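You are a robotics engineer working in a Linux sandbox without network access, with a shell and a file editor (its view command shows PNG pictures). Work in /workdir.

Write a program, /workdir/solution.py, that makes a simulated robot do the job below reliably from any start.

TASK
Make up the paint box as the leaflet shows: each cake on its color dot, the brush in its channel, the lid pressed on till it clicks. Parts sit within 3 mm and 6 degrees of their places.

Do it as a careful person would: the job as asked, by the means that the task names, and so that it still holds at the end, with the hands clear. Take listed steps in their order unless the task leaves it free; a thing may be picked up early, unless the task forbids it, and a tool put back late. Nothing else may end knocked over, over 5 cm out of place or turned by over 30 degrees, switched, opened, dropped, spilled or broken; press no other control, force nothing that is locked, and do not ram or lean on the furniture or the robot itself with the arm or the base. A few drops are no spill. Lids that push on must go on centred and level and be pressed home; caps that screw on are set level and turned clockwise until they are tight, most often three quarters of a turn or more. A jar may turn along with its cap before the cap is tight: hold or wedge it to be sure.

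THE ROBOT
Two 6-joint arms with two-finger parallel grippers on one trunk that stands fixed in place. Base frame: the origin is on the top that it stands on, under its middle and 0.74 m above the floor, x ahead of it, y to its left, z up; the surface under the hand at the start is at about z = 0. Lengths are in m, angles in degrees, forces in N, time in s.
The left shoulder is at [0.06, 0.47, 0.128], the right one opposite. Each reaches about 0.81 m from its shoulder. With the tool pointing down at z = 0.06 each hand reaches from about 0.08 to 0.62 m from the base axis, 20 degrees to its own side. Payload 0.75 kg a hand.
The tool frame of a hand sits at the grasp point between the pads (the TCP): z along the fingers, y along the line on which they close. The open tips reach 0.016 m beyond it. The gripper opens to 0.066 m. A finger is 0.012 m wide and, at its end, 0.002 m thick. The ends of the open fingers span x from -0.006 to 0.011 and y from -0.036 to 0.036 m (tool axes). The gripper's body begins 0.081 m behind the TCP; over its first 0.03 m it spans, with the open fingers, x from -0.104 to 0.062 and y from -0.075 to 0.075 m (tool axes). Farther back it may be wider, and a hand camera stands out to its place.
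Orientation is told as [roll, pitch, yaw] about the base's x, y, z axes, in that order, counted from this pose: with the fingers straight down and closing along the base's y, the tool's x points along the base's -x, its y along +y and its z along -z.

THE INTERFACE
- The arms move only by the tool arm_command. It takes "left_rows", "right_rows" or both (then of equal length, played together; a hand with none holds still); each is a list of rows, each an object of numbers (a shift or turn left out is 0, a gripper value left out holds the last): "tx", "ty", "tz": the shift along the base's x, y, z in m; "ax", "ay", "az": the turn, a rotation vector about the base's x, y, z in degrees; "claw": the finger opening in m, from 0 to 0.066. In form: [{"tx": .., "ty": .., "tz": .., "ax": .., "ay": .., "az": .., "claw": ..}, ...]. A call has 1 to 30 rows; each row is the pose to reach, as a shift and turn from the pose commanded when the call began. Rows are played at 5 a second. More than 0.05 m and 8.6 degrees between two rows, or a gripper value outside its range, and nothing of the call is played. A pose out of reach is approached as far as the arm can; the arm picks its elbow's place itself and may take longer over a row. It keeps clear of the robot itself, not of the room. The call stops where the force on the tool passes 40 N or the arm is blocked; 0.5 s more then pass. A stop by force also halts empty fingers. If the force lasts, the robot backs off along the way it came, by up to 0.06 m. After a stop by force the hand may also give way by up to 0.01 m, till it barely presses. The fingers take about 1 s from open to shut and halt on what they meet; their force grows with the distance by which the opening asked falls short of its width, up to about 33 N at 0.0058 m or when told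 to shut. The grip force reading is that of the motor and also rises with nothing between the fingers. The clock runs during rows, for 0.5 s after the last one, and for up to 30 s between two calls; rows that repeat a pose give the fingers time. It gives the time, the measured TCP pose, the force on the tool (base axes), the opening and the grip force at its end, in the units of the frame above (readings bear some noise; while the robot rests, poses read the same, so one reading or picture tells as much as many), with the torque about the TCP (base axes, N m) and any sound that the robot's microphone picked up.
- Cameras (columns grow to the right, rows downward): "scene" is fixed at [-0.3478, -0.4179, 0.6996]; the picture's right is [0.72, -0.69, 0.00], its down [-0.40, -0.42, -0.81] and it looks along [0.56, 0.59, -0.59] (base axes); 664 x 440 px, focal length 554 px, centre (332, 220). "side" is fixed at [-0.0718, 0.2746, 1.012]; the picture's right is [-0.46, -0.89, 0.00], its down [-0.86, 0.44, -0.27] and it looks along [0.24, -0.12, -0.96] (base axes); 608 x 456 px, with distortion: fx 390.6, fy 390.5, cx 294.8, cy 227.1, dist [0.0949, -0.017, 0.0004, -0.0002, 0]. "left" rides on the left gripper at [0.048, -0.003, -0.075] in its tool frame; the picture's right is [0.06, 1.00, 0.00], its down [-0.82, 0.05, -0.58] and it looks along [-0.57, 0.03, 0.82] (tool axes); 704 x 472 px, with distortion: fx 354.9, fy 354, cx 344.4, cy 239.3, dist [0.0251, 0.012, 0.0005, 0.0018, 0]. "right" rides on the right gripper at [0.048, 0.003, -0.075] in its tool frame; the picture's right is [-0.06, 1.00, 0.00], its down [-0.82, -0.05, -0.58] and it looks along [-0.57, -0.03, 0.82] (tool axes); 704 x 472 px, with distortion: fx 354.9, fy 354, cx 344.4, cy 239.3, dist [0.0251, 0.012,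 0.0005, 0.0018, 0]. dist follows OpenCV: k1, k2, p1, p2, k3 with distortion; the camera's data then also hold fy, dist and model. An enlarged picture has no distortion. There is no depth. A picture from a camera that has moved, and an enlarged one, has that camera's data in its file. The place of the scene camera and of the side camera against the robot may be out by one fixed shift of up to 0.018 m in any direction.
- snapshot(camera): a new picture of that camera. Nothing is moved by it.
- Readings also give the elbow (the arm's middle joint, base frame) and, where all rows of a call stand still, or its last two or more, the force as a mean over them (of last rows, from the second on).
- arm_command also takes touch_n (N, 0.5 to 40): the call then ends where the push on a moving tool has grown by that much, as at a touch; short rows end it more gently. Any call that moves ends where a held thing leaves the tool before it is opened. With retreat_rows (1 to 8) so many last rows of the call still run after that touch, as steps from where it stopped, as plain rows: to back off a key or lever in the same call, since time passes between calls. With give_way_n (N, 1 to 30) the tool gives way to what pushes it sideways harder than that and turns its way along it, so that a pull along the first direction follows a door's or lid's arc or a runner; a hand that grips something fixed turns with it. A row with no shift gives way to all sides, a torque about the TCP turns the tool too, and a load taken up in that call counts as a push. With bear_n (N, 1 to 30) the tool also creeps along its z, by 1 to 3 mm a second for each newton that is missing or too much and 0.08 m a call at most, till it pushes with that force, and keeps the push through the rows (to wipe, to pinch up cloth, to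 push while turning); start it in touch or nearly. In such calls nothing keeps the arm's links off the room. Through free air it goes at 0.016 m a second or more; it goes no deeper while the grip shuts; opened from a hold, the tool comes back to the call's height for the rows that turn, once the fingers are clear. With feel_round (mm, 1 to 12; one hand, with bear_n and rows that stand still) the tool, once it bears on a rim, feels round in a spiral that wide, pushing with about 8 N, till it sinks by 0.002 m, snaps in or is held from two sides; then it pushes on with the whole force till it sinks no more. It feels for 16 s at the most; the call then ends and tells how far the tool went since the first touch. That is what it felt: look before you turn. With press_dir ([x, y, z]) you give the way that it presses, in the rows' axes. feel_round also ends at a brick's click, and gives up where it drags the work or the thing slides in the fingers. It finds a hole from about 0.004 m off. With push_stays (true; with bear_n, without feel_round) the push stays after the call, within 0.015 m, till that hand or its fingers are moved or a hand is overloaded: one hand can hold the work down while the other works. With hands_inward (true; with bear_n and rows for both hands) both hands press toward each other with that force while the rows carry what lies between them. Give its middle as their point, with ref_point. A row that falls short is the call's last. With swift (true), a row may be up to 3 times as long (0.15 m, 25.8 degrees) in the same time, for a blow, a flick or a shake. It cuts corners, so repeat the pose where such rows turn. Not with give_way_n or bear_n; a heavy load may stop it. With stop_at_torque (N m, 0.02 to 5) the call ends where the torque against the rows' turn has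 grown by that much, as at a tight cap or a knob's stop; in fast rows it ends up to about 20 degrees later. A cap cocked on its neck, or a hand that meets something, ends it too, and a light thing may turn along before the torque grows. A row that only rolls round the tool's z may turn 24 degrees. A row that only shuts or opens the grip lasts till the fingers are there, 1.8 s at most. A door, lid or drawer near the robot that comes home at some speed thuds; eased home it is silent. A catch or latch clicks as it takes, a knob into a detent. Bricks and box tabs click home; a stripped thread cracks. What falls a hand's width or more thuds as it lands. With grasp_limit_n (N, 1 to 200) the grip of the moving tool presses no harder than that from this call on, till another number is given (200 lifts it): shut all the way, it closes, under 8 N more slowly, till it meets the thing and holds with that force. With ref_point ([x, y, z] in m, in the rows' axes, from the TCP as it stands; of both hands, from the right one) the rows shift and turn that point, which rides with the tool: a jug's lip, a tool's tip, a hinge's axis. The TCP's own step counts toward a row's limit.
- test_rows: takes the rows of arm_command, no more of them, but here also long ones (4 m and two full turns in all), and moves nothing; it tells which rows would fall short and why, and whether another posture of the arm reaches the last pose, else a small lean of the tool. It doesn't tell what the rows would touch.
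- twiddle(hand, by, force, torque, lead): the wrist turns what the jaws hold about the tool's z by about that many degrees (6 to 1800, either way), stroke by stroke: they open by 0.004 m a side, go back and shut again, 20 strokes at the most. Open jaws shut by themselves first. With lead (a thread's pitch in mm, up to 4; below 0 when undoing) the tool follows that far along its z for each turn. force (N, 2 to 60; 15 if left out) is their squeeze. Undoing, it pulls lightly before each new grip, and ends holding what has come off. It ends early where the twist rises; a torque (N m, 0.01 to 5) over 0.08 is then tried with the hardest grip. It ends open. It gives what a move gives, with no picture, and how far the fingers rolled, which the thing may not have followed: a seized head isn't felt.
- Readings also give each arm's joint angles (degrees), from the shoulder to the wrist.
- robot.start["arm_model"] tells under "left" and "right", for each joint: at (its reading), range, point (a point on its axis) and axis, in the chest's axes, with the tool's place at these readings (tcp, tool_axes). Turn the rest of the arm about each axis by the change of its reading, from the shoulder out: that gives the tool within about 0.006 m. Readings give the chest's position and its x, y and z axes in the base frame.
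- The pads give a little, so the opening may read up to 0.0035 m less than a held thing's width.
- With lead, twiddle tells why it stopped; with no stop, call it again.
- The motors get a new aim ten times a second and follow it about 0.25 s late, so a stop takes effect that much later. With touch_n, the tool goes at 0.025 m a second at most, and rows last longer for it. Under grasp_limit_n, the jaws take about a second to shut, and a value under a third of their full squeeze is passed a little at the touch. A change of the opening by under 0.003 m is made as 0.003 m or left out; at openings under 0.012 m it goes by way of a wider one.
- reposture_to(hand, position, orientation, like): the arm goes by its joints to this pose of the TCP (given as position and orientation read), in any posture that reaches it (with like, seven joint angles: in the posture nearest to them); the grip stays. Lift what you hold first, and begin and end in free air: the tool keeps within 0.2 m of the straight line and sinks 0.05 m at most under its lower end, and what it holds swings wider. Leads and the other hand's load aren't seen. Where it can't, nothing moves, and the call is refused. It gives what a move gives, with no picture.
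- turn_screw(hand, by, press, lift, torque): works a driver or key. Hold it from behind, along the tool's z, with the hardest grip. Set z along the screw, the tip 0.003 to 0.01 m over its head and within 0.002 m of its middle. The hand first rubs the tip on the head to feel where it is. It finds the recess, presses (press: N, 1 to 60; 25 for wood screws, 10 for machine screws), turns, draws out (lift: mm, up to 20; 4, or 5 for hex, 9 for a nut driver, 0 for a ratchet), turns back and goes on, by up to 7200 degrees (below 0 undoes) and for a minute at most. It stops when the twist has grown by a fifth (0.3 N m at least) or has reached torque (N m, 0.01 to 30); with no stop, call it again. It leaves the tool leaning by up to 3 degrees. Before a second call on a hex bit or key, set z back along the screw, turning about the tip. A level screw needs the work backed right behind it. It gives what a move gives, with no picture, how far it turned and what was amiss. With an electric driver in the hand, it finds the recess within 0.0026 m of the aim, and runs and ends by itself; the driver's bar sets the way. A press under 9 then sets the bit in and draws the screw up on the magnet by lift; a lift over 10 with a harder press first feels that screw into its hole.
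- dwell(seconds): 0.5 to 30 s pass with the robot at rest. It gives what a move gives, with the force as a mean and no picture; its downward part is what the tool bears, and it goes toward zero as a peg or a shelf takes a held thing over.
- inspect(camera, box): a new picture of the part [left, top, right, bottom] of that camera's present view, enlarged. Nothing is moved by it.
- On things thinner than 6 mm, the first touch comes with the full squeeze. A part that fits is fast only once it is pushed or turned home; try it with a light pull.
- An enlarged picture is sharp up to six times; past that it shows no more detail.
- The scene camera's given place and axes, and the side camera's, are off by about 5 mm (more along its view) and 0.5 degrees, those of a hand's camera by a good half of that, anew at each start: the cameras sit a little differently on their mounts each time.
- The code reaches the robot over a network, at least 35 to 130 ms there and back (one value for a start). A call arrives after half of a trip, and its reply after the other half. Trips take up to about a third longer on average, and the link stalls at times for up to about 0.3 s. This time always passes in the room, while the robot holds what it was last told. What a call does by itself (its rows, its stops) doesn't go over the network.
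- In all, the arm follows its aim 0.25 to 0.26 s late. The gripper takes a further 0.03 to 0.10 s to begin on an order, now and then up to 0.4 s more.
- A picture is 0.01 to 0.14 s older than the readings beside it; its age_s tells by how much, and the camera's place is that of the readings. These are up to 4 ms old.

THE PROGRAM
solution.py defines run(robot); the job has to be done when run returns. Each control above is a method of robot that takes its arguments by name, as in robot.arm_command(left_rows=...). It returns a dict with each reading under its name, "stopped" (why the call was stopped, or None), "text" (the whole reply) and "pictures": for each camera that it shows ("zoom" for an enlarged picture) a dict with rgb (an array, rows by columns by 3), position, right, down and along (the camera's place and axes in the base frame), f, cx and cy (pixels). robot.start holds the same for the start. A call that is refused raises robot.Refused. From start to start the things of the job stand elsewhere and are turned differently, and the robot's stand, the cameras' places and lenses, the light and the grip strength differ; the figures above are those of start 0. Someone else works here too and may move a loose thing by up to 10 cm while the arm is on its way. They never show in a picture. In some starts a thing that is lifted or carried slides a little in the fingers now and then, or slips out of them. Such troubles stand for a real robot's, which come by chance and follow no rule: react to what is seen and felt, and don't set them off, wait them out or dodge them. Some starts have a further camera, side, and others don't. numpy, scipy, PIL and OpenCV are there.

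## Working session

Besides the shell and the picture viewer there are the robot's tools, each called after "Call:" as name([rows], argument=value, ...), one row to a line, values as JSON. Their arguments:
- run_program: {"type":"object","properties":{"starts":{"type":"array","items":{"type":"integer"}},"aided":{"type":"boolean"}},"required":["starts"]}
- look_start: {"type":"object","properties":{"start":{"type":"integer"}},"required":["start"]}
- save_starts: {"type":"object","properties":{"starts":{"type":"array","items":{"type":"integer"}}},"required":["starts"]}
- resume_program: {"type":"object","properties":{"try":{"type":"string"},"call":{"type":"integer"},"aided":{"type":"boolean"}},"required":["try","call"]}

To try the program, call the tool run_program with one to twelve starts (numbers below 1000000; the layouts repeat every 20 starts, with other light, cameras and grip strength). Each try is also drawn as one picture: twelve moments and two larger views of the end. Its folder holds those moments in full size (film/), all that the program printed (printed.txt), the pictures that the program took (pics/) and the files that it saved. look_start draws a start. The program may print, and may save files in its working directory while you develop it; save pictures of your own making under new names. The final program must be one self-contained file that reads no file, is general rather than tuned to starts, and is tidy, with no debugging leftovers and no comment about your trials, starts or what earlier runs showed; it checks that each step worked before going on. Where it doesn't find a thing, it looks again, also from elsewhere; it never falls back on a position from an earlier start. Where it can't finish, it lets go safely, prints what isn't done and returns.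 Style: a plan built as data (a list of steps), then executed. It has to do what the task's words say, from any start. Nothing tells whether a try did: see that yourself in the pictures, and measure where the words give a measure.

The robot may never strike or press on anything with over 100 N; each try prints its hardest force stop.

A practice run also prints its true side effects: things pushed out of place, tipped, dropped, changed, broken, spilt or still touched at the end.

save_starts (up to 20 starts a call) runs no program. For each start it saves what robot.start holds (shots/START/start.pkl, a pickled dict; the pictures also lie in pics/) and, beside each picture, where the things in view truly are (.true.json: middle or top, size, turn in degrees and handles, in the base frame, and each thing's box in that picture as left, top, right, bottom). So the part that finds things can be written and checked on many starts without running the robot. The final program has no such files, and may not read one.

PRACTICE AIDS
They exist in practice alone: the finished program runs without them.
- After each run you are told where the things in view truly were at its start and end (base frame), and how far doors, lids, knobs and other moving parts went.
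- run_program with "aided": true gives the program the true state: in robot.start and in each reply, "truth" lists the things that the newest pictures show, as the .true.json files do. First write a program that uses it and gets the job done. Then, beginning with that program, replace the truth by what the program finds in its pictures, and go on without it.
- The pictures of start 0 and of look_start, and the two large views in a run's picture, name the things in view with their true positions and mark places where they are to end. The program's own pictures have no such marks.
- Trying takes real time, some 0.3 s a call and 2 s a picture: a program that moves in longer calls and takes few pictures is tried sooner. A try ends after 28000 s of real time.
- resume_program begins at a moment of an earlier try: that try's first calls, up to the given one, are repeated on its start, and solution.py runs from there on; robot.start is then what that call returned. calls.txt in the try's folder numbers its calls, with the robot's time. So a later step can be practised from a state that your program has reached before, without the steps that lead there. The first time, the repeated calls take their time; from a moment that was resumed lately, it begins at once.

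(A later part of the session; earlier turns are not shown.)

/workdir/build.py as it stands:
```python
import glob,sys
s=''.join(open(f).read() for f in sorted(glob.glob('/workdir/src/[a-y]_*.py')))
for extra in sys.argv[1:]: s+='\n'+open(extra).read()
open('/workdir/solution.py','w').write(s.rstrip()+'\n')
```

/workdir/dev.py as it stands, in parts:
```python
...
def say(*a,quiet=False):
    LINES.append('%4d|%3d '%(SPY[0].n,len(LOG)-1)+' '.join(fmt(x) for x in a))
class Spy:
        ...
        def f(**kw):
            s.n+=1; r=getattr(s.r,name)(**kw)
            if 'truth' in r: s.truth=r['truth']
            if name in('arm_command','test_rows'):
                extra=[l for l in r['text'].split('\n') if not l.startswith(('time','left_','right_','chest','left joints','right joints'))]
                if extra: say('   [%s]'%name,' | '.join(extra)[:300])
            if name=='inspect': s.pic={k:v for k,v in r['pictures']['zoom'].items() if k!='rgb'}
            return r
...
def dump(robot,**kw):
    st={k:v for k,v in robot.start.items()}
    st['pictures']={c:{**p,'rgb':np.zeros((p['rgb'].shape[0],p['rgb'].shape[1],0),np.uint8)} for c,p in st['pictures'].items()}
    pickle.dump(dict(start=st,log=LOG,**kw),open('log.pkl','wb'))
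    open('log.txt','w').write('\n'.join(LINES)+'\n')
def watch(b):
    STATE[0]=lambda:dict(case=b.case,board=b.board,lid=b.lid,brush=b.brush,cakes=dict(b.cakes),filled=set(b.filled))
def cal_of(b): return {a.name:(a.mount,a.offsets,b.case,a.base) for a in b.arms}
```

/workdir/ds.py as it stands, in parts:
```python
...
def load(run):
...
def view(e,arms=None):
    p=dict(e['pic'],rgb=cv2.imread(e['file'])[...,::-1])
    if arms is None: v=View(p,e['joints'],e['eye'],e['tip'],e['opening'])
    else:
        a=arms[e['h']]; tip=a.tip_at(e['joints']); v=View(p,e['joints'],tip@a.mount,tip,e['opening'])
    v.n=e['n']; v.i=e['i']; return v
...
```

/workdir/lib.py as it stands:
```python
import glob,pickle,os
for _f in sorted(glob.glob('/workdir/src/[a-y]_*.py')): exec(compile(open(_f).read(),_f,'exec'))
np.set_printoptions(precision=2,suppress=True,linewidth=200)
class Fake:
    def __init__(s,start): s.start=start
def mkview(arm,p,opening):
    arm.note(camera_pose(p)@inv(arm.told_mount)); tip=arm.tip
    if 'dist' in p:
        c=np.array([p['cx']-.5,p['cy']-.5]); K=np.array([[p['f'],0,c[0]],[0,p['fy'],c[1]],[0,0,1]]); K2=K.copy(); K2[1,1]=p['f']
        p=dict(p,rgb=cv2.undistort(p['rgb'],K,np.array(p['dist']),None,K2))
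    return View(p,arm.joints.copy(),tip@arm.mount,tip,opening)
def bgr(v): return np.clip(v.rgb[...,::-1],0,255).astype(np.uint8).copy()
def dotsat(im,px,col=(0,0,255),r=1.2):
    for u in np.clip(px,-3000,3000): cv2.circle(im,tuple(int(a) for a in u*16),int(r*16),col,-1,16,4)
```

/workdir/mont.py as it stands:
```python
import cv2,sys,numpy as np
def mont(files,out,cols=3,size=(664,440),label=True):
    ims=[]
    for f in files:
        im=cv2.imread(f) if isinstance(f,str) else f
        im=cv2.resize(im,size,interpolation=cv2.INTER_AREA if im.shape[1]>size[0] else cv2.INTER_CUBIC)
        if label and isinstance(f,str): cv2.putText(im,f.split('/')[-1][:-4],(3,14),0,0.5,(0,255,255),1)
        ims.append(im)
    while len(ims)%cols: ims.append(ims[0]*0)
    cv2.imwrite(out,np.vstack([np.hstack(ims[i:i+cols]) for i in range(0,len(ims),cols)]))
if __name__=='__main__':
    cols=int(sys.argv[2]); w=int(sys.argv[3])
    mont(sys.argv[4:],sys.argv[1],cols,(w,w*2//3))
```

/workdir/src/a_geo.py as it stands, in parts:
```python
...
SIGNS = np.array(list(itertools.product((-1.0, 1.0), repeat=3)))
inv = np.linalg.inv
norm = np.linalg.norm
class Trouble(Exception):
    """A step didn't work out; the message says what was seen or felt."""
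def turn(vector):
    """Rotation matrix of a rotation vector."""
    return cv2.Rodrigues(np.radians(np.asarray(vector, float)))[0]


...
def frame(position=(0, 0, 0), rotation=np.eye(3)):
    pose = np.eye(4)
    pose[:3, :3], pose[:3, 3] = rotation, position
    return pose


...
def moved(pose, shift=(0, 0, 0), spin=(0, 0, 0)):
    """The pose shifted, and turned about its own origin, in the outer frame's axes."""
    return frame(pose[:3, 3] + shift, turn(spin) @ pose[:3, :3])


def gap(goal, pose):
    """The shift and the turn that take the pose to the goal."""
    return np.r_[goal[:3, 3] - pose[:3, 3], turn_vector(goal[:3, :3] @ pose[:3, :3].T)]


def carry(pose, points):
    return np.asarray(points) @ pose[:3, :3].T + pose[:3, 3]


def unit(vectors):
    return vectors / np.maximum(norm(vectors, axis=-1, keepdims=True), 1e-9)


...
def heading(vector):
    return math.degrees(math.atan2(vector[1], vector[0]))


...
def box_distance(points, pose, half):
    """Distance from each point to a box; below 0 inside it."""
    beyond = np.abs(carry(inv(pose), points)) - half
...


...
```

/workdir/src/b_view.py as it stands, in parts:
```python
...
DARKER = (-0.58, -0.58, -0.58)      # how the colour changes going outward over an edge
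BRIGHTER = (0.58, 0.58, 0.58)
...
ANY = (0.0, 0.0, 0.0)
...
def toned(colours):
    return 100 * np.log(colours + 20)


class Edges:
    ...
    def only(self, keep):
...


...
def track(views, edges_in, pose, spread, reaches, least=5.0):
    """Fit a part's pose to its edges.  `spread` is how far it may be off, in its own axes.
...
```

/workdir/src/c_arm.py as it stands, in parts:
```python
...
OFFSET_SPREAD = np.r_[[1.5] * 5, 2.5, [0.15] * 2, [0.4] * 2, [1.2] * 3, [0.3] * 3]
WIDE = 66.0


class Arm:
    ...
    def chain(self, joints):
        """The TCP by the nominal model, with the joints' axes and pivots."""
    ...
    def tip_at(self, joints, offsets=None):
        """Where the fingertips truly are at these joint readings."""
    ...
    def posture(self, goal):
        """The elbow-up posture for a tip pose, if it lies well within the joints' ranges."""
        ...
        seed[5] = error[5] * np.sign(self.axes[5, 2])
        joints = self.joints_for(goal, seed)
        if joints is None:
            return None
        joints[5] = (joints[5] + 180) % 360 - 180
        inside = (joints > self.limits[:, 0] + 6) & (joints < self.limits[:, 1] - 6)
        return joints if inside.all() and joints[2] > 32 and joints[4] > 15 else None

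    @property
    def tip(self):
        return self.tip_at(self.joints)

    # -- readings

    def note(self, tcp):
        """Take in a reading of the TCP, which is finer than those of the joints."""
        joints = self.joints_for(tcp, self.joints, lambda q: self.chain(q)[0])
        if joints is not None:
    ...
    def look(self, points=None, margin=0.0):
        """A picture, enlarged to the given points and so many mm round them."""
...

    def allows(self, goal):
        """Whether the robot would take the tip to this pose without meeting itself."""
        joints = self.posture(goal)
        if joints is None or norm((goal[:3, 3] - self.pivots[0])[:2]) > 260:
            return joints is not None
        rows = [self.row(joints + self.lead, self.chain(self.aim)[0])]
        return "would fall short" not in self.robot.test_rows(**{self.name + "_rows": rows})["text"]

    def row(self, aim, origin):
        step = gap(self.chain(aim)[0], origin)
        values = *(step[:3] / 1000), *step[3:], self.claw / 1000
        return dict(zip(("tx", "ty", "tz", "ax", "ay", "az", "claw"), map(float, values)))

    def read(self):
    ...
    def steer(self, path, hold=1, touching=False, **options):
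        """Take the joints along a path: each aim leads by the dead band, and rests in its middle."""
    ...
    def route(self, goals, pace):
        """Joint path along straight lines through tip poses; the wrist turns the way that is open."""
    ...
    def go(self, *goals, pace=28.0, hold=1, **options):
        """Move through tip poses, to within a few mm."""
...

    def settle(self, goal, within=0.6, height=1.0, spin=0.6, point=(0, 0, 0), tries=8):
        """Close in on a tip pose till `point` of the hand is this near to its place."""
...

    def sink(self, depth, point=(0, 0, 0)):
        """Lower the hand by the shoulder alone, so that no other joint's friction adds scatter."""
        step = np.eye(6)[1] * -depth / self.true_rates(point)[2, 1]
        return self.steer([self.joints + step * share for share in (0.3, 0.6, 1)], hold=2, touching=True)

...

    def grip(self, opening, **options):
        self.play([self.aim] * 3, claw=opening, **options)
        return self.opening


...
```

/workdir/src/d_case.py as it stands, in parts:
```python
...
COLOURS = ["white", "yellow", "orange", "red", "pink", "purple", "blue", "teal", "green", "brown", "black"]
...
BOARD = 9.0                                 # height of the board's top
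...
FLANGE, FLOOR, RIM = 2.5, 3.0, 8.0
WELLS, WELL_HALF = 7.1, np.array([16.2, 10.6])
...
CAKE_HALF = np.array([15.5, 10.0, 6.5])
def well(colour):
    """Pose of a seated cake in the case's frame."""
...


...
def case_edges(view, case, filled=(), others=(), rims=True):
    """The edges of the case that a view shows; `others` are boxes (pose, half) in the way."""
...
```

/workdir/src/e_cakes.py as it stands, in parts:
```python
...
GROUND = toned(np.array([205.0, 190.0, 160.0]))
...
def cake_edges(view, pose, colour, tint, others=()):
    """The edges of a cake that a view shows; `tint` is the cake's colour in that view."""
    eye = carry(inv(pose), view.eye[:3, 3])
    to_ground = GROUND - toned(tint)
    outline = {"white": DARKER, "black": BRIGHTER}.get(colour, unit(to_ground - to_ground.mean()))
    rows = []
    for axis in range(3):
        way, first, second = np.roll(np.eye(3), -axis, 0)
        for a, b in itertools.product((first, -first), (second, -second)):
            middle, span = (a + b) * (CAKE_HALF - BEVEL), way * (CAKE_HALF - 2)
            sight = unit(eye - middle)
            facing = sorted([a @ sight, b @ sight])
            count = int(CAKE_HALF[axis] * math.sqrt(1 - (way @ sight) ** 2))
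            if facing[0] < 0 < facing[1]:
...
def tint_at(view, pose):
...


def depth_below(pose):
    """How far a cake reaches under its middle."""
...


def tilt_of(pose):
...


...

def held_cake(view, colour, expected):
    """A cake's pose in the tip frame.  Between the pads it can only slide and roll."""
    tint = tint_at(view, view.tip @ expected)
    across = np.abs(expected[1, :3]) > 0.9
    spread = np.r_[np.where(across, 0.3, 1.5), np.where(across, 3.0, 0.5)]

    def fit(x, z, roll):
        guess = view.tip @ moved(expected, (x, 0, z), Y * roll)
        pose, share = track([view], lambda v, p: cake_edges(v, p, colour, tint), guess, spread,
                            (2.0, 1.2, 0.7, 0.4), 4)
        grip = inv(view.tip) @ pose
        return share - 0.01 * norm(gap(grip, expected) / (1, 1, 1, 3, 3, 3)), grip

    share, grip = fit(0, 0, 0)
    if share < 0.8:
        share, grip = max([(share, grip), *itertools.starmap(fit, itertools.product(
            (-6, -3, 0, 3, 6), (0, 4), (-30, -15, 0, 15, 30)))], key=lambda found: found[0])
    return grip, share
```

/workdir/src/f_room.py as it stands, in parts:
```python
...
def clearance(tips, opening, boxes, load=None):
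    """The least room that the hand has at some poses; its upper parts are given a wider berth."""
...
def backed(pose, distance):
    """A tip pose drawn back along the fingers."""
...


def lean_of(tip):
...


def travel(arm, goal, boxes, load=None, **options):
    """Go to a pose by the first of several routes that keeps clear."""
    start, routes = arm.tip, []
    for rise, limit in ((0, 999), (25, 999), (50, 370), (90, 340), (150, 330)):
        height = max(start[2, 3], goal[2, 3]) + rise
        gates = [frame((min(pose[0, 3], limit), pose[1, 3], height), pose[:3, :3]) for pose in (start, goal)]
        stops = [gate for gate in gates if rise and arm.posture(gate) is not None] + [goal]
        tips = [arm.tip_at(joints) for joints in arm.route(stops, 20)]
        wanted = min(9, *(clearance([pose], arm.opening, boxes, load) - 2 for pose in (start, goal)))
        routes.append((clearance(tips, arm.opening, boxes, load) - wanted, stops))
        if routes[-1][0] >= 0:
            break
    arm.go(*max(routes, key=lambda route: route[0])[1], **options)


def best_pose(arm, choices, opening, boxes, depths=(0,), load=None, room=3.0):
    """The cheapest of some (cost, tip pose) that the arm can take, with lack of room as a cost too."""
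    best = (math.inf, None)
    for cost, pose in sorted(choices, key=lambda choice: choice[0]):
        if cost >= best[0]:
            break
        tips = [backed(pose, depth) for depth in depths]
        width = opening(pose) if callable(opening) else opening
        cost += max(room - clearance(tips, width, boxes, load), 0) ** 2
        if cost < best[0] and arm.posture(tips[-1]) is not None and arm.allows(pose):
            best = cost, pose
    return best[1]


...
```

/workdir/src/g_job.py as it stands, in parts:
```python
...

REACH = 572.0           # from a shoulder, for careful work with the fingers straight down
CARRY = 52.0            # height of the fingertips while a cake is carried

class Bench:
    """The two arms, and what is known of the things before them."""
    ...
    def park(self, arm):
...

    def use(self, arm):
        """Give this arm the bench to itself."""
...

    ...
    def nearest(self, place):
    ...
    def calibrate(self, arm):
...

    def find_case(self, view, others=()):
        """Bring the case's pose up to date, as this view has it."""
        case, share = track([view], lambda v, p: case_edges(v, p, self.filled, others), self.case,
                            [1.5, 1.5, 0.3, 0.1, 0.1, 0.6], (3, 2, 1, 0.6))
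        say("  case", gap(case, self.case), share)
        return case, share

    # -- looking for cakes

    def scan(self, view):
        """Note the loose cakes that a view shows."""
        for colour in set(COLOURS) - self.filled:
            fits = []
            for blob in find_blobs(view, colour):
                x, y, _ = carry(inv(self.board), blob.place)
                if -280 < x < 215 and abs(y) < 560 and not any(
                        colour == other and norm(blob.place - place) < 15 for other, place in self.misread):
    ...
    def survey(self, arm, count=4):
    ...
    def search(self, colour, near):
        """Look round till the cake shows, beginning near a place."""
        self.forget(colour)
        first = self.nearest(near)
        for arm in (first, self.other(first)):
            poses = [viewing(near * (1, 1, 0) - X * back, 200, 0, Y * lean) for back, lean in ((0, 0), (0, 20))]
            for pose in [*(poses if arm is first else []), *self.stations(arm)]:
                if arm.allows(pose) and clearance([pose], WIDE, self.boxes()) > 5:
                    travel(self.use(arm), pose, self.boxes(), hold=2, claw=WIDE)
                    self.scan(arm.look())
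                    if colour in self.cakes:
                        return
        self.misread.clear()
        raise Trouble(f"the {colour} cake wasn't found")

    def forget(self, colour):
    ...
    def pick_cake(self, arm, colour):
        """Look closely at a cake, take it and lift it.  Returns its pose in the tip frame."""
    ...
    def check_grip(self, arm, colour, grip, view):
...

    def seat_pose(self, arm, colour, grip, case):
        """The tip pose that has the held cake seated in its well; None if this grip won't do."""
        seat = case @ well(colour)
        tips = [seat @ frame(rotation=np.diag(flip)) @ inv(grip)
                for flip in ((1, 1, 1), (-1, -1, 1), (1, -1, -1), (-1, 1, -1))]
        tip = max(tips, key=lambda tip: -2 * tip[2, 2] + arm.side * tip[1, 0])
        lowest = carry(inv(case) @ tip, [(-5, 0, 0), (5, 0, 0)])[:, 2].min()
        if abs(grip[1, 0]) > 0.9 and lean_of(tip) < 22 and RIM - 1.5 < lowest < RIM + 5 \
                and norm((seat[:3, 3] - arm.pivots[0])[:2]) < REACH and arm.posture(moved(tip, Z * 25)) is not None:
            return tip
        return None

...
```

```bash
cd /workdir && grep -v settle runs/013_start22/log.txt | cut -c1-420 | head -70
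```

```text
  17|  7 left calibrated 0.99 0.32
  27| 12   see purple [201.14 178.90 14.37] tilt 0.15 score 0.99
  29| 13   see purple [201.19 178.89 13.99] tilt 0.18 score 1.04
  33| 13   grasp off [-0.14 -0.09 -0.12 0.14 0.11 0.04] lean 0.17 axis 0
  34| 13   held 30.10
  36| 14   grip [0.24 0.09 -0.55] [0.21 0.09 -0.17 -0.05 -0.84 -0.05] 0.98
  39| 15   grip [0.61 0.04 -1.15] [0.37 -0.05 -0.60 -0.05 6.47 0.09] 0.98
  39| 15   case [-0.35 -0.39 0.11 -0.03 -0.03 0.01] 0.79
  43| 15 TRIAL pink [0.00 0.00] start [-0.18 0.50 6.22 4.41 1.73 -0.51]
  44| 15    [arm_command] the left tool went since the first touch: [0.0018, 0.0039, -0.004]
  44| 15   RESULT None [3.73 0.21 0.25 3.30 1.26 -0.36] F [-4.10 6.50 8.80] t 18.00
  45| 16   grip [-1.27 -0.11 1.25] [-1.88 -0.14 2.40 -0.01 -10.30 -0.02] 0.91
  45| 16   case [3.00 -1.01 -0.00 -0.02 -0.04 0.32] 0.91
  45| 16   SEEN [0.36 -2.35 -1.74 -7.12 1.31 -0.49]
  49| 17   grip [0.36 -0.00 -1.17] [1.63 0.10 -2.42 0.05 9.35 -0.18] 0.96
  49| 17   case [-0.46 0.75 -0.13 -0.03 -0.03 -0.12] 0.78
  53| 17 TRIAL red [1.50 0.00] start [1.36 -0.29 6.63 5.63 2.85 -0.08]
  54| 17    [arm_command] the left tool went since the first touch: [-0.0059, 0.0031, -0.0045]
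  54| 17   RESULT None [-2.21 0.15 0.25 3.98 0.99 -0.06] F [4.20 -1.60 6.60] t 17.80
  55| 18   grip [-0.85 -0.05 0.57] [-1.21 -0.05 1.74 -0.16 -8.48 0.21] 0.88
  55| 18   case [-2.12 -0.80 -0.04 -0.01 -0.03 0.32] 0.78
  55| 18   SEEN [-0.50 -1.80 -1.38 -4.70 0.81 -0.51]
  59| 19   grip [0.08 -0.03 -0.83] [0.93 0.02 -1.40 -0.18 8.30 0.14] 0.95
  59| 19   case [1.20 -0.43 0.06 0.00 -0.00 0.41] 0.16
  63| 19 TRIAL orange [0.00 1.50] start [0.16 1.34 7.67 5.28 1.39 0.06]
  64| 19    [arm_command] the left tool went since the first touch: [-0.0089, -0.0025, -0.0003]
  64| 19   RESULT None [-6.39 -5.51 3.41 3.85 0.38 0.11] F [2.10 -3.70 9.30] t 10.90
  65| 20   grip [0.92 -0.10 -2.41] [0.83 -0.07 -1.57 -0.02 -4.57 0.01] 0.98
  65| 20   case [-0.63 0.05 0.07 0.00 -0.00 -0.19] 0.19
  65| 20   SEEN [-6.36 -6.05 5.03 -0.91 0.29 0.34]
  69| 21   grip [0.55 0.02 -1.59] [-0.36 0.13 0.82 0.03 0.02 -0.03] 0.99
  69| 21   case [1.22 -0.48 0.07 0.00 -0.00 0.39] 0.22
  73| 21 TRIAL yellow [-2.00 -2.00] start [-1.26 -1.89 7.57 0.63 0.73 -0.03]
  74| 21    [arm_command] the left tool went since the first touch: [-0.0087, 0.001, -0.0001]
  74| 21   RESULT None [-9.01 -2.54 3.92 -0.77 0.24 -0.82] F [0.80 -8.80 9.70] t 10.70
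  75| 22   grip [0.89 -0.08 -2.47] [0.34 -0.10 -0.88 0.02 -0.26 -0.08] 0.99
  75| 22   case [-1.52 0.48 -0.00 0.00 -0.00 -0.87] 0.15
  75| 22   SEEN [-9.44 -3.50 5.20 -1.18 0.29 0.15]
  79| 23   grip [0.48 -0.04 -1.54] [-0.41 0.03 0.93 -0.03 -0.03 -0.03] 0.99
  79| 23   case [-0.33 -0.16 0.13 0.01 -0.00 -0.02] 0.20
  81| 23 TRIAL white [2.00 -2.00] start [2.04 -2.32 8.80 0.49 -0.15 -0.10]
  82| 23    [arm_command] the left tool went since the first touch: [0.0013, -0.0009, -0.0002]
  82| 23   RESULT None [5.66 -7.59 3.44 -1.21 -1.13 -0.37] F [5.00 -2.50 10.60] t 18.00
  83| 24   grip [0.71 0.03 -2.30] [0.23 0.07 -0.76 0.20 0.59 -0.30] 0.99
  83| 24   case [0.34 0.33 0.02 -0.00 0.00 0.26] 0.21
  83| 24   SEEN [5.22 -8.64 4.31 -0.78 -0.93 -0.32]
  87| 25   grip [0.53 0.02 -1.83] [-0.18 -0.01 0.48 -0.02 -0.07 0.06] 0.99
  87| 25   case [0.35 -0.46 0.12 0.02 0.00 0.19] 0.24
  91| 25 TRIAL red [-3.00 0.00] start [-2.10 1.04 8.02 1.23 1.22 -0.37]
  92| 25    [arm_command] the left tool went since the first touch: [-0.0104, -0.0007, -0.0003]
  92| 25   RESULT None [-9.30 -5.00 3.14 -0.51 0.04 -0.37] F [4.30 -7.60 10.80] t 10.80
  93| 26   grip [1.14 -0.09 -3.33] [0.61 -0.11 -1.50 -0.08 0.00 0.09] 0.98
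  93| 26   case [-0.52 0.30 0.01 -0.00 -0.00 -0.30] 0.14
  93| 26   SEEN [-9.82 -5.59 5.06 -0.68 -0.08 -0.21]
  94| 26 Traceback (most recent call last):
  File "solution.py", line 1367, in run
    travel(arm,moved(tip,Z*34),b.boxes([c]),load); arm.go(moved(tip,Z*18),hold=2)
               ~~~~~^^^^^^^^^^
  File "solution.py", line 47, in moved
    return frame(pose[:3, 3] + shift, turn(spin) @ pose[:3, :3])
                 ~~~~^^^^^^^
TypeError: 'NoneType' object is not subscriptable
```

```bash
cd /workdir && python3 - <<'EOF'
import re
def sub(path,old,new):
    s=open(path).read(); assert s.count(old)==1,(path,old,s.count(old)); open(path,'w').write(s.replace(old,new))
# --- arm: route testing
s=open('src/c_arm.py').read()
a=s.index('    def allows(self, goal):'); b=s.index('    def row(self, aim, origin):')
s=s[:a]+'''    def permits(self, path):
        """Whether the robot would follow a joint path without meeting itself."""
        origin = self.chain(self.aim)[0]
        rows = [self.row(joints + self.lead, origin) for joints in path[::-1][::len(path) // 28 + 1][::-1]]
        try:
            return "short" not in self.robot.test_rows(**{self.name + "_rows": rows})["text"]
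        except self.robot.Refused:
            return False

    def allows(self, *goals):
        """Whether the arm can take these tip poses."""
        path = [self.posture(goal) for goal in goals]
        return all(joints is not None for joints in path) and self.permits(path)

'''+s[b:]
open('src/c_arm.py','w').write(s)
s=open('src/f_room.py').read()
a=s.index('def travel('); b=s.index('def best_pose(')
s=s[:a]+'''def gate(arm, pose, height, room):
    """A pose above this one, drawn away from the leaflet, the trunk and the shoulder by up to `room`."""
    place = np.array([np.clip(pose[0, 3], 130 + room, 460 - room), pose[1, 3], height])
    outward = (place - arm.pivots[0]) * (1, 1, 0)
    return frame(place + unit(outward) * (np.clip(norm(outward), 190 + room, 640 - room) - norm(outward)), pose[:3, :3])


def travel(arm, goal, boxes, load=None, **options):
    """Go to a pose by the first of several routes that keeps clear of the room and of the robot."""
    start, routes = arm.tip, []
    wanted = min(9, *(clearance([pose], arm.opening, boxes, load) - 2 for pose in (start, goal)))
    for rise, room in ((0, 0), (25, 0), (40, 70), (70, 100), (110, 120), (160, 130)):
        gates = [gate(arm, pose, max(start[2, 3], goal[2, 3]) + rise, room) for pose in (start, goal)]
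        stops = [pose for pose in gates if rise and arm.posture(pose) is not None] + [goal]
        path = arm.route(stops, 20)
        spare = clearance([arm.tip_at(joints) for joints in path], arm.opening, boxes, load) - wanted
        if spare > -4 and arm.permits(path):
            routes.append((spare, stops))
            if spare >= 0:
                break
    if not routes:
        raise Trouble(f"the {arm.name} hand has no clear way to {goal[:3, 3].round()}")
    arm.go(*max(routes, key=lambda route: route[0])[1], **options)


'''+s[b:]
s=s.replace("if cost < best[0] and arm.posture(tips[-1]) is not None and arm.allows(pose):","if cost < best[0] and arm.allows(*tips[::-1]):")
open('src/f_room.py','w').write(s)
s=open('src/e_cakes.py').read()
a=s.index('def held_cake(')
s=s[:a]+'''def held_cake(view, colour, expected):
    """A cake's pose in the tip frame.  Between the pads it can only slide and roll."""
    tint = tint_at(view, view.tip @ expected)
    across = np.abs(expected[1, :3]) > 0.9
    spread = np.r_[np.where(across, 0.3, 0.6), 0.1, 0.1, 0.1]

    def fit(x, z, roll):
        guess = view.tip @ moved(expected, (x, 0, z), Y * roll)
        pose, share = track([view], lambda v, p: cake_edges(v, p, colour, tint), guess, spread,
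                            (2.0, 1.2, 0.7, 0.4), 4)
        grip = inv(view.tip) @ pose
        return share - 0.01 * norm(gap(grip, expected) / (1, 1, 1, 2, 2, 2)), grip

    share, grip = fit(0, 0, 0)
    if share < 0.75:
        share, grip = max([(share, grip), *itertools.starmap(fit, itertools.product(
            (-6, -3, 0, 3, 6), (0, 4), range(-30, 31, 10)))], key=lambda found: found[0])
    return grip, share


'''
open('src/e_cakes.py','w').write(s)
EOF
cat > t.py <<'EOF'
exec(open('ds.py').read())
import time
d,arms=load('runs/013_start22')
L=d['log']
case=L[15]['state']['case']; c0=case
grip=frame((0.03,0,-0.38),np.array([[0,1,0],[1,0,0],[0,0,-1.]]))
for e in L[14:]:
    v=view(e)
    g,s=held_cake(v,'purple',grip)
    t=time.time()
    fits=[track([v],lambda v,p:case_edges(v,p,(),[(v.tip@g,CAKE_HALF)]),moved(case,(x,y,0)),[1.5,1.5,.3,.1,.1,.6],(3,2,1,.6)) for x in(0,-5,5,-10,10) for y in (0,-5,5)]
    case,sh=max(fits,key=lambda f:f[1])
    print(e['i'],g[:3,3],gap(g,grip)[4].round(1),round(s,2),'| case',gap(case,c0)[[0,1,5]],round(sh,2),sorted([round(float(f[1]),2) for f in fits])[::-1][:8],round(time.time()-t,2))
EOF
python3 t.py
```

```text
14 [ 0.24  0.09 -0.52] -0.0 1.0 | case [0. 0. 0.] 0.0 [0.0, 0.0, 0.0, 0.0, 0.0, 0.0, 0.0, 0.0] 0.2
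15 [ 0.61  0.02 -0.85] 0.0 0.99 | case [-0.35 -0.39  0.01] 0.79 [0.79, 0.43, 0.42, 0.32, 0.3, 0.28, 0.26, 0.21] 0.27
16 [-2.65  0.    3.4 ] 0.0 0.85 | case [ 2.65 -1.4   0.32] 0.9 [0.9, 0.89, 0.49, 0.43, 0.35, 0.34, 0.32, 0.25] 0.28
17 [ 0.57 -0.02 -1.14] -0.0 0.99 | case [ 2.19 -0.64  0.22] 0.75 [0.75, 0.38, 0.38, 0.34, 0.33, 0.33, 0.3, 0.2] 0.27
18 [-0.11 -0.05 -0.57] -10.0 0.67 | case [ 0.08 -1.45  0.53] 0.79 [0.79, 0.78, 0.34, 0.3, 0.28, 0.24, 0.21, 0.19] 0.25
19 [ 0.3   0.01 -0.88] -0.0 0.99 | case [-8.38  3.68  1.14] 0.7 [0.7, 0.37, 0.33, 0.24, 0.21, 0.2, 0.19, 0.18] 0.25
20 [ 0.43 -0.01 -1.34] -0.0 0.83 | case [-8.33  3.79  1.32] 0.76 [0.76, 0.42, 0.41, 0.36, 0.33, 0.3, 0.25, 0.2] 0.25
21 [ 0.36  0.05 -1.2 ] -0.0 0.99 | case [-8.81  3.69  1.2 ] 0.71 [0.71, 0.35, 0.31, 0.3, 0.28, 0.26, 0.24, 0.17] 0.25
22 [ 0.47  0.02 -1.53] -0.0 0.93 | case [-8.51  3.72  1.3 ] 0.79 [0.79, 0.4, 0.36, 0.34, 0.34, 0.31, 0.27, 0.21] 0.24
23 [ 0.31 -0.02 -1.15] -0.0 0.99 | case [-9.31  3.7   1.19] 0.77 [0.77, 0.42, 0.41, 0.4, 0.38, 0.35, 0.35, 0.27] 0.22
24 [ 0.28  0.   -1.45] 0.0 0.97 | case [-9.03  3.78  1.28] 0.79 [0.79, 0.46, 0.44, 0.4, 0.38, 0.32, 0.27, 0.26] 0.22
25 [ 0.29  0.   -1.38] 0.0 0.99 | case [-9.13  3.86  1.34] 0.82 [0.82, 0.44, 0.4, 0.31, 0.27, 0.26, 0.26, 0.18] 0.24
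26 [ 0.25  0.02 -1.42] 0.0 0.58 | case [-9.69  4.04  1.35] 0.79 [0.79, 0.44, 0.42, 0.36, 0.34, 0.3, 0.23, 0.22] 0.23
```

```bash
cd /workdir && python3 - <<'EOF'
s=open('src/g_job.py').read()
a=s.index('    def find_case(self'); b=s.index('    # -- looking for cakes')
s=s[:a]+'''    def find_case(self, view, others=()):
        """Bring the case's pose up to date from a close view; it slides easily."""
        best = (None, 0.0)
        for x, y in sorted(itertools.product((0, -5, 5, -10, 10), repeat=2), key=norm):
            fit = track([view], lambda v, p: case_edges(v, p, self.filled, others), moved(self.case, (x, y, 0)),
                        [2, 2, 0.3, 0.1, 0.1, 0.8], (3, 2, 1, 0.6))
            best = max(best, fit, key=lambda each: each[1])
            if best[1] > 0.72:
                break
        say("  case", gap(best[0], self.case), best[1])
        if best[1] < 0.55:
            raise Trouble("the case isn't where it was")
        self.case = frame(best[0][:3, 3], turn(Z * heading(best[0][:3, 0])))
        self.case[2, 3] = np.clip(self.case[2, 3], BOARD - 1, BOARD + 1)

'''+s[b:]
a=s.index('    def seat_pose(self')
s=s[:a]+'''    def seat_pose(self, arm, colour, grip):
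        """The tip pose that has the held cake seated in its well; None if this grip won't do."""
        seat = self.case @ well(colour)
        tips = [seat @ frame(rotation=np.diag(flip)) @ inv(grip)
                for flip in ((1, 1, 1), (-1, -1, 1), (1, -1, -1), (-1, 1, -1))]
        tip = max(tips, key=lambda tip: -2 * tip[2, 2] + arm.side * tip[1, 0])
        lowest = carry(inv(self.case) @ tip, [(-5, 0, 0), (5, 0, 0)])[:, 2].min()
        if abs(grip[1, 0]) > 0.9 and lean_of(tip) < 20 and RIM - 1.5 < lowest < RIM + 5 and arm.reaches(seat):
            return tip
        return None

    def set_down(self, arm, colour, grip):
        """Lay the held cake flat on a free part of the board, if it can be within reach of its well's arm."""
        taker = self.nearest((self.case @ well(colour))[:3, 3])
        things = self.boxes([colour, "table", "board"])
        outline = np.array([*itertools.product((-23, 0, 23), (-10, 10), (0,))])
        spots = []
        for x, y, yaw in itertools.product(range(-90, 91, 4), range(-280, 281, 20), (0, 90)):
            spot = self.board @ frame((x, y, BOARD / 2 + CAKE_HALF[2]), turn(Z * yaw))
            if arm.reaches(spot) and norm((spot[:3, 3] - arm.pivots[0])[:2]) > 260:
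                room = min(box_distance(carry(spot, outline), *box).min() for box in things)
                by_ends = abs(grip[1, 0]) > 0.9 and abs(grip[2, 2]) > 0.9
                if room > (3 if by_ends else 20):
                    spots.append((9 / room + 2 * (not taker.reaches(spot)) + norm(gap(spot, arm.tip)[:2]) / 900, spot))
        chosen, choices = [], []
        for cost, spot in sorted(spots, key=lambda each: each[0]):
            if len(chosen) < 4 and all(norm(gap(spot, other)[:2]) > 40 for other in chosen):
                chosen.append(spot)
                choices += [(cost + extra, tip) for extra, tip in layings(spot, grip)]
        boxes = self.boxes([colour])
        tip = best_pose(arm, choices, arm.opening + 11, boxes, (0, 20, 38), room=2)
        if tip is None:
            raise Trouble(f"there is no way to put the {colour} cake down")
        say("  set down", (tip @ grip)[:3, 3], "lean", lean_of(tip), "tilt", tilt_of(tip @ grip))
        travel(arm, moved(tip, Z * 36), boxes, carry(grip, SIGNS * CAKE_HALF))
        arm.go(moved(tip, Z * 22), hold=2)
        self.check_grip(arm, colour, grip, arm.look(carry(arm.tip, grip[:3, 3]), 26))
        arm.settle(moved(tip, Z * 18), 1.5, 4, 3, tries=2)
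        arm.slide(moved(tip, Z * -1))
        if arm.tip[2, 3] > tip[2, 3] + 1:
            arm.slide(moved(tip, Z * -1.5))
        self.cakes[colour] = arm.tip @ grip
        arm.grip(arm.opening + 11)
        arm.go(backed(tip, 15), backed(tip, 40))

    def seat_cake(self, arm, colour, grip):
        """Dip one corner of the held cake into its well, slide it home against the walls and let go.

        Returns the grip if the cake is still held.
        """
        seat = well(colour)
        toward = np.where(gap(self.board @ frame((-25, 0, 0)) @ seat, self.case @ seat)[:2] > 0, 1, -1)
        low = np.r_[toward, -1] * CAKE_HALF
        tilt = turn(Y * toward[0] * TILT[1]) @ turn(X * -toward[1] * TILT[0])

        def dipped(inset, height):
            """The tip pose with the cake's low corner so far inside the well's corner and over the rim."""
            corner = np.r_[seat[:2, 3] + toward * (WELL_HALF - inset), RIM + height]
            return self.case @ frame(corner, tilt) @ frame(-low) @ inv(self.case @ seat) @ level

        def state():
            corner = carry(inv(self.case) @ arm.tip, point)
            return np.r_[WELL_HALF - toward * (corner[:2] - seat[:2, 3]), corner[2] - RIM]

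        level = self.seat_pose(arm, colour, grip)
        travel(arm, dipped(INSET, 30), self.boxes([colour]), carry(grip, SIGNS * CAKE_HALF))
        for _ in range(3):
            arm.go(dipped(INSET, 14), hold=2)
            view = arm.look(carry(self.case, seat[:3, 3] - X * 7), 48)
            grip = self.check_grip(arm, colour, grip, view)
            self.find_case(view, [(view.tip @ grip, CAKE_HALF)])
            level = self.seat_pose(arm, colour, grip)
            if level is None:
                return grip
            point = carry(inv(level) @ self.case @ seat, low)
            done = arm.settle(dipped(INSET, 9), 1.0, 3.5, 1.2, point, tries=4)
            say("  hover", toward, done, state())
            arm.slide(dipped(INSET, 2))
            say("  near", state())
            arm.slide(dipped(INSET, -5))
            say("  dipped", state(), arm.reply[arm.name + "_wrist_force"])
            for beyond in (1.0, 1.5, 2.5):
                arm.slide(dipped(-beyond, -6.5))
                say("  slid", state(), arm.reply[arm.name + "_wrist_force"])
                if state()[2] < -3.5 and state()[:2].max() < 0:
                    break
            if state()[2] < -2.5:
                break
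            arm.go(moved(arm.tip, Z * 8))
        else:
            return grip
        self.case = moved(self.case, carry(self.case, np.r_[toward * np.maximum(-state()[:2], 0), 0]) - self.case[:3, 3])
        arm.grip(2 * CAKE_HALF[0] + 9)
        self.cakes[colour] = self.case @ seat
        above = moved(arm.tip, Z * 14)
        arm.go(above, moved(level, Z * 38), hold=2)
        view = arm.look(carry(self.case, seat[:3, 3] - X * 7), 48)
        self.find_case(view, [(self.case @ seat, CAKE_HALF + 2)])
        if self.is_seated(view, colour):
            self.filled.add(colour)
            self.forget(colour)
        return None

    def is_seated(self, view, colour):
        """Whether a view shows a cake's top just where it is with the cake on the floor of its well."""
        seat = self.case @ well(colour)
        others = [(self.case @ well(other), CAKE_HALF) for other in self.filled - {colour}]

        def edges(_, pose):
            found = cake_edges(view, pose, colour, None, others)
            return found.only(found.points[:, 2] > 0)

        pose, share = track([view], edges, seat, [1, 1, 0.2, 0.1, 0.1, 1.5], (1.5, 0.8, 0.5), 4)
        off = gap(inv(self.case) @ pose, well(colour))
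        say("  SEATED?", colour, off, share)
        return share > 0.6 and np.abs(off[:2]).max() < 1.3

    def place_cake(self, colour):
        for _ in range(5):
            if colour not in self.cakes:
                self.search(colour, self.case[:3, 3])
            arm = self.nearest((self.case @ well(colour))[:3, 3])
            if not arm.reaches(self.cakes[colour]):
                arm = self.nearest(self.cakes[colour][:3, 3])
            say(colour, arm.name, self.cakes[colour][:3, 3])
            grip = self.pick_cake(self.use(arm), colour)
            if self.seat_pose(arm, colour, grip) is not None:
                grip = self.seat_cake(arm, colour, grip)
            if grip is not None:
                self.set_down(arm, colour, grip)
            if colour in self.filled:
                return
        raise Trouble(f"the {colour} cake won't go into its well")


SQUEEZE = 25
TILT = (12.0, 8.0)      # of a cake as it goes into its well: about its length and about its width
INSET = 2.6
'''
s=s.replace("REACH = 572.0           # from a shoulder, for careful work with the fingers straight down\n","")
s=s.replace("if arm.allows(pose) and","if arm.allows(pose) and")
open('src/g_job.py','w').write(s)

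s=open('src/c_arm.py').read()
a=s.index('    def sink(self'); b=s.index('    def grip(self')
s=s[:a]+'''    def slide(self, goal, pace=4.0):
        """Move slowly toward a tip pose that may lie a little beyond what the hand meets."""
        if self.steer(self.route([goal], pace), hold=2, touching=True):
            raise Trouble(f"the {self.name} hand met something: {self.reply['stopped']}")

'''+s[b:]
s=s.replace('''    @property
    def tip(self):''','''    def reaches(self, pose):
        return norm((pose[:3, 3] - self.pivots[0])[:2]) < REACH

    @property
    def tip(self):''')
s=s.replace("WIDE = 66.0\n","WIDE = 66.0\nREACH = 565.0                                           # from a shoulder, with the fingers pointing down\n")
open('src/c_arm.py','w').write(s)

s=open('src/e_cakes.py').read()
s=s.replace('''    """The edges of a cake that a view shows; `tint` is the cake's colour in that view."""
    eye = carry(inv(pose), view.eye[:3, 3])
    to_ground = GROUND - toned(tint)
    outline = {"white": DARKER, "black": BRIGHTER}.get(colour, unit(to_ground - to_ground.mean()))
''','''    """The edges of a cake that a view shows; `tint` is its colour in that view, if it lies on bare ground."""
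    eye, outline = carry(inv(pose), view.eye[:3, 3]), ANY
    if tint is not None:
        to_ground = GROUND - toned(tint)
        outline = {"white": DARKER, "black": BRIGHTER}.get(colour, unit(to_ground - to_ground.mean()))
''')
open('src/e_cakes.py','w').write(s)
s=open('src/f_room.py').read()
s=s.rstrip()+'''


def layings(spot, grip):
    """Ways to lay a held cake on a spot, with their costs.  Let go at a tilt, it falls flat."""
    for flip, yaw, roll in itertools.product((0, 180), (0, 180), range(-60, 61, 5)):
        flat = spot @ frame(rotation=turn(Z * yaw) @ turn(X * flip)) @ inv(grip)
        tip = moved(flat, spin=flat[:3, 1] * roll)
        cake = tip @ grip
        tip[:3, 3] += spot[:3, 3] + Z * (depth_below(cake) - CAKE_HALF[2]) - cake[:3, 3]
        if lean_of(tip) < 52:
            yield (roll / 22) ** 2 + (lean_of(tip) / 30) ** 2 + 0.1 * tip[0, 0], tip


'''
open('src/f_room.py','w').write(s)
EOF
cat > x2.py <<'EOF'
def run(robot):
    robot=Spy(robot); b=Bench(robot); watch(b)
    try:
        for arm in b.arms:
            b.calibrate(arm); b.survey(arm)
        say('found',sorted(b.cakes))
        for c in [COLOURS[k] for k in (5,4,6,3,7,2,8,1,9,0,10)]:
          for k in range(2):
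            try: b.place_cake(c); break
            except Trouble as t:
                say('TROUBLE',t); b.active.grip(WIDE); b.active.go(moved(b.active.tip,Z*30))
        b.park(b.active)
    except Exception: say(traceback.format_exc()); print(traceback.format_exc()[-600:])
    finally: dump(robot,cal=cal_of(b))
EOF
python3 build.py dev.py x2.py
```

```text
(no output)
```

Call:
run_program(starts=[22], aided=true)

```text
start 22: the program ran to its end; ended at 214 s after 160 calls; force stops 0; side effects: none; picture: runs/014_start22/film.png
truly, at the start (base frame, m): paint cake middle [0.268, 0.348, 0.007], turned 148.0 degrees; paint cake middle [0.216, -0.242, 0.016], turned 11.0 degrees; paint cake middle [0.316, 0.187, 0.016], turned -174.0 degrees; paint cake middle [0.274, -0.31, 0.016], turned -149.0 degrees; paint cake middle [0.388, -0.3, 0.016], turned 145.0 degrees; paint cake middle [0.201, 0.178, 0.016], turned -48.0 degrees; paint cake middle [0.172, -0.295, 0.01], turned 21.0 degrees; paint cake middle [0.417, 0.258, 0.012], turned -92.0 degrees; paint cake middle [0.343, -0.282, 0.016], turned 155.0 degrees; paint cake middle [0.355, 0.155, 0.016], turned 175.0 degrees; paint cake middle [0.347, 0.287, 0.007], turned 120.0 degrees; paint brush middle [0.202, -0.03, 0.022], turned -90.0 degrees; paint case lid middle [0.363, -0.03, 0.018], turned -90.0 degrees; paint kit board middle [0.297, -0.03, 0.011], turned -90.0 degrees; paint case middle [0.272, -0.03, 0.013], turned -90.0 degrees; paint box leaflet middle [0.567, -0.111, 0.133], turned -103.0 degrees
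truly, at the end (base frame, m): paint cake middle [0.268, 0.348, 0.007], turned 148.0 degrees; paint cake middle [0.216, -0.242, 0.016], turned 11.0 degrees; paint cake middle [0.316, 0.187, 0.016], turned -174.0 degrees; paint cake middle [0.274, -0.31, 0.016], turned -149.0 degrees; paint cake middle [0.279, -0.001, 0.021], turned 87.0 degrees; paint cake middle [0.278, -0.028, 0.019], turned -90.0 degrees; paint cake middle [0.172, -0.295, 0.01], turned 21.0 degrees; paint cake middle [0.417, 0.258, 0.012], turned -92.0 degrees; paint cake middle [0.343, -0.282, 0.016], turned 155.0 degrees; paint cake middle [0.355, 0.155, 0.016], turned 175.0 degrees; paint cake middle [0.347, 0.287, 0.007], turned 120.0 degrees; paint brush middle [0.202, -0.03, 0.022], turned -90.0 degrees; paint case lid middle [0.363, -0.03, 0.018], turned -90.0 degrees; paint case middle [0.271, -0.028, 0.013], turned -90.0 degrees; paint kit board middle [0.297, -0.03, 0.011], turned -90.0 degrees; paint box leaflet middle [0.567, -0.111, 0.133], turned -103.0 degrees
 exception occurred:

Traceback (most recent call last):
  File "solution.py", line 1440, in run
    say('TROUBLE',t); b.active.grip(WIDE); b.active.go(moved(b.active.tip,Z*30))
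                                           ~~~~~~~~~~~^^^^^^^^^^^^^^^^^^^^^^^^^^
  File "solution.py", line 484, in go
    stopped = self.steer(self.route(goals, pace), hold=hold, **options)
                         ~~~~~~~~~~^^^^^^^^^^^^^
  File "solution.py", line 468, in route
    raise Trouble(f"the {self.name} hand can't reach {goal[:3, 3].round()}")
<run_path>.Trouble: the right hand can't reach [283.   4.  54.]
```

```bash
cd /workdir && grep -v -E "in reach" runs/014_start22/log.txt | cut -c1-220 | head -70
```

```text
  17|  7 left calibrated 0.98 0.33
  47| 19 right calibrated 0.99 0.25
  59| 23 found ['black', 'blue', 'brown', 'green', 'orange', 'pink', 'purple', 'red', 'teal', 'white', 'yellow']
  59| 23 purple left [200.51 177.72 7.58]
  65| 24   see purple [201.10 178.83 14.22] tilt 0.17 score 1.01
  69| 25   see purple [201.05 178.76 14.37] tilt 0.18 score 1.04
  70| 25       settle [0.71 0.17 -4.23] [0.29 0.02 -0.03] [0.00 0.74 -0.00 -0.23 -0.38 0.10]
  71| 25       settle [-1.35 -0.18 0.81] [-0.18 0.25 -0.01] [0.00 -0.15 0.00 0.43 0.18 -0.27]
  73| 25   grasp off [-0.08 -1.06 0.50 -0.17 0.07 0.04] lean 0.18 axis 0
  74| 25   held 30.00
  76| 26   grip [-0.93 0.08 -0.85] [-0.19 0.08 0.15 0.01 -0.05 -0.01] 0.98
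  80| 27   grip [-0.38 -0.11 -1.43] [0.55 -0.19 -0.58 -0.00 0.00 0.00] 0.95
  80| 27   case [-0.10 -0.04 0.16 -0.03 -0.03 -0.05] 0.87
  80| 27       settle [0.64 -0.38 4.60] [-0.61 -0.39 0.06] [0.00 -0.49 0.00 -0.13 0.08 0.09]
  81| 27       settle [-0.03 -1.57 3.59] [-0.73 -0.21 -0.32] [0.00 -0.41 0.00 0.14 -0.22 -0.24]
  82| 27       settle [-0.06 0.26 3.55] [-0.35 -0.30 0.26] [0.00 -0.37 0.00 -0.00 0.26 0.27]
  83| 27   hover [-1.00 -1.00] True [2.84 2.99 10.11]
  84| 27   near [3.42 0.97 6.28]
  85| 27   dipped [3.37 3.89 -3.31] [-1.40 5.00 -2.30]
  86| 27   slid [-0.13 -3.59 8.28] [-3.40 10.10 -1.60]
  87| 27   slid [0.13 -6.07 8.21] [0.80 -2.40 0.10]
  88| 27   slid [-0.98 -4.17 4.99] [-3.80 8.80 -1.10]
  91| 28   grip [-0.53 -0.15 -1.30] [-0.15 -0.04 0.13 -0.00 -0.02 0.01] 0.92
  91| 28   case [0.17 -0.16 0.36 -0.04 -0.03 -0.05] 0.87
  91| 28       settle [0.22 1.94 -11.65] [0.73 0.17 -0.17] [0.00 1.20 0.00 -0.21 -0.07 -0.13]
  92| 28       settle [-0.51 1.23 -5.79] [0.47 0.10 0.10] [0.00 0.60 0.00 0.00 0.08 0.12]
  93| 28       settle [0.86 -4.60 7.12] [-1.41 -0.32 -0.28] [0.00 -0.81 0.00 0.20 -0.81 -0.14]
  94| 28       settle [1.52 -5.18 12.19] [-1.63 -0.51 0.29] [0.00 -0.87 -0.88 0.07 0.00 0.27]
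  95| 28   hover [-1.00 -1.00] False [2.20 5.38 5.27]
  96| 28   near [0.73 4.64 3.19]
  97| 28   dipped [2.83 4.33 -1.02] [2.00 -6.00 0.10]
  98| 28   slid [-2.73 -1.25 1.60] [2.80 -7.80 0.80]
  99| 28   slid [-2.10 -1.03 4.79] [-1.30 5.40 -0.80]
 100| 28   slid [-3.09 -3.21 6.09] [-0.70 2.80 -0.50]
 103| 29   grip [-0.41 -0.16 -1.46] [0.12 -0.01 -0.16 -0.00 -0.01 0.01] 0.96
 103| 29   case [-0.39 0.02 0.02 -0.02 -0.03 -0.03] 0.86
 103| 29       settle [-0.17 0.77 -4.40] [-0.16 -0.17 0.18] [0.00 0.43 0.00 0.00 0.00 0.27]
 104| 29       settle [-1.10 0.77 -6.83] [-0.00 0.19 -0.43] [0.00 0.64 0.00 0.20 0.00 -0.27]
 105| 29       settle [0.73 -1.04 -2.59] [-0.51 -0.40 0.05] [0.00 0.23 0.00 -0.08 -0.43 0.20]
 106| 29       settle [-0.23 -2.68 1.56] [-0.91 -0.11 0.13] [0.00 -0.22 0.00 0.30 -0.53 0.27]
 107| 29   hover [-1.00 -1.00] False [1.55 5.24 0.97]
 108| 29   near [0.55 7.21 -4.76]
 109| 29   dipped [1.49 5.28 -4.86] [3.70 -11.60 8.90]
 110| 29   slid [-0.91 3.46 -4.04] [-4.50 10.70 -1.50]
 111| 29   slid [-0.92 2.31 -6.03] [0.20 3.10 -0.50]
 112| 29   slid [-1.06 2.33 -6.08] [3.10 -3.50 4.40]
 115| 30   case [-1.46 -0.19 -0.46 0.03 -0.03 -0.05] 0.92
 115| 30   SEATED? purple [-0.05 -0.36 0.04 -0.01 -0.00 -0.34] 0.98
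 115| 30 pink right [387.37 -298.76 16.48]
 121| 31   see pink [387.88 -298.41 15.73] tilt 0.07 score 0.97
 128| 32   see pink [388.11 -298.33 15.08] tilt 0.33 score 1.01
 129| 32       settle [-0.09 -0.08 -2.57] [0.02 0.27 -0.13] [0.00 0.41 0.00 0.00 -0.16 0.17]
 130| 32       settle [1.35 0.25 -1.58] [0.29 -0.03 -0.10] [0.00 0.27 0.00 -0.16 -0.46 0.27]
 132| 32       settle [0.86 -1.21 0.97] [0.07 -0.12 -0.05] [0.00 0.00 -0.20 -0.45 0.34 0.40]
 133| 32   grasp off [-0.29 0.10 0.55 0.46 0.13 0.46] lean 4.78 axis 0
 134| 32   held 30.00
 136| 33   grip [-0.75 0.03 -0.68] [-0.52 0.03 0.03 -0.02 -0.07 0.03] 0.99
 140| 34   grip [-0.20 0.03 -1.41] [0.55 0.00 -0.73 -0.01 -0.00 0.01] 0.99
 140| 34   case [0.97 0.84 -0.47 -0.06 0.01 0.25] 0.89
 140| 34       settle [2.32 2.38 -4.01] [0.30 -0.23 0.15] [0.00 0.35 0.00 -0.31 -0.98 -0.21]
 141| 34       settle [-0.37 -1.49 -2.57] [-0.61 0.34 0.10] [0.00 0.32 -0.00 -0.08 0.27 -0.13]
 142| 34       settle [-1.44 -1.79 -0.18] [-0.49 0.33 -0.10] [0.00 0.00 -0.00 0.16 0.59 0.10]
 143| 34   hover [1.00 1.00] True [2.60 2.76 10.50]
 144| 34   near [1.94 1.71 2.21]
 145| 34   dipped [2.50 1.64 -3.02] [4.00 10.00 6.80]
 146| 34   slid [-2.28 -1.95 -0.73] [-3.30 -7.60 -1.50]
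 147| 34   slid [-2.89 -2.79 -0.22] [-0.10 -1.40 0.10]
 148| 34   slid [-3.57 -3.41 -0.13] [0.30 0.00 2.70]
 151| 35   grip [-0.02 -0.02 -1.79] [0.19 -0.06 -0.38 -0.00 0.01 0.01] 0.97
 151| 35   case [1.87 2.69 0.17 -0.01 0.01 -0.09] 0.93
```

```bash
cd /workdir && ls runs/008_start22 runs/009_start22; wc runs/008_start22/printed.txt runs/009_start22/*.txt; head -c 2500 runs/009_start22/log.txt 2>/dev/null; tail -n 12 runs/014_start22/calls.txt | cut -c1-300
```

```text
runs/008_start22:
calls.txt
film
film.png
id.pkl
pics
printed.txt
solution.py

runs/009_start22:
calls.txt
film
film.png
id.pkl
pics
printed.txt
solution.py
   0    0    0 runs/008_start22/printed.txt
 296 1184 6894 runs/009_start22/calls.txt
   0    0    0 runs/009_start22/printed.txt
 296 1184 6894 total
149 197.5 s arm_command
150 198.8 s arm_command
151 198.9 s inspect
152 200.3 s arm_command
153 201.7 s arm_command
154 203.3 s arm_command
155 204.7 s arm_command
156 206.4 s arm_command
157 208.7 s arm_command
158 210.5 s arm_command
159 212.2 s arm_command
160 214.0 s arm_command
```

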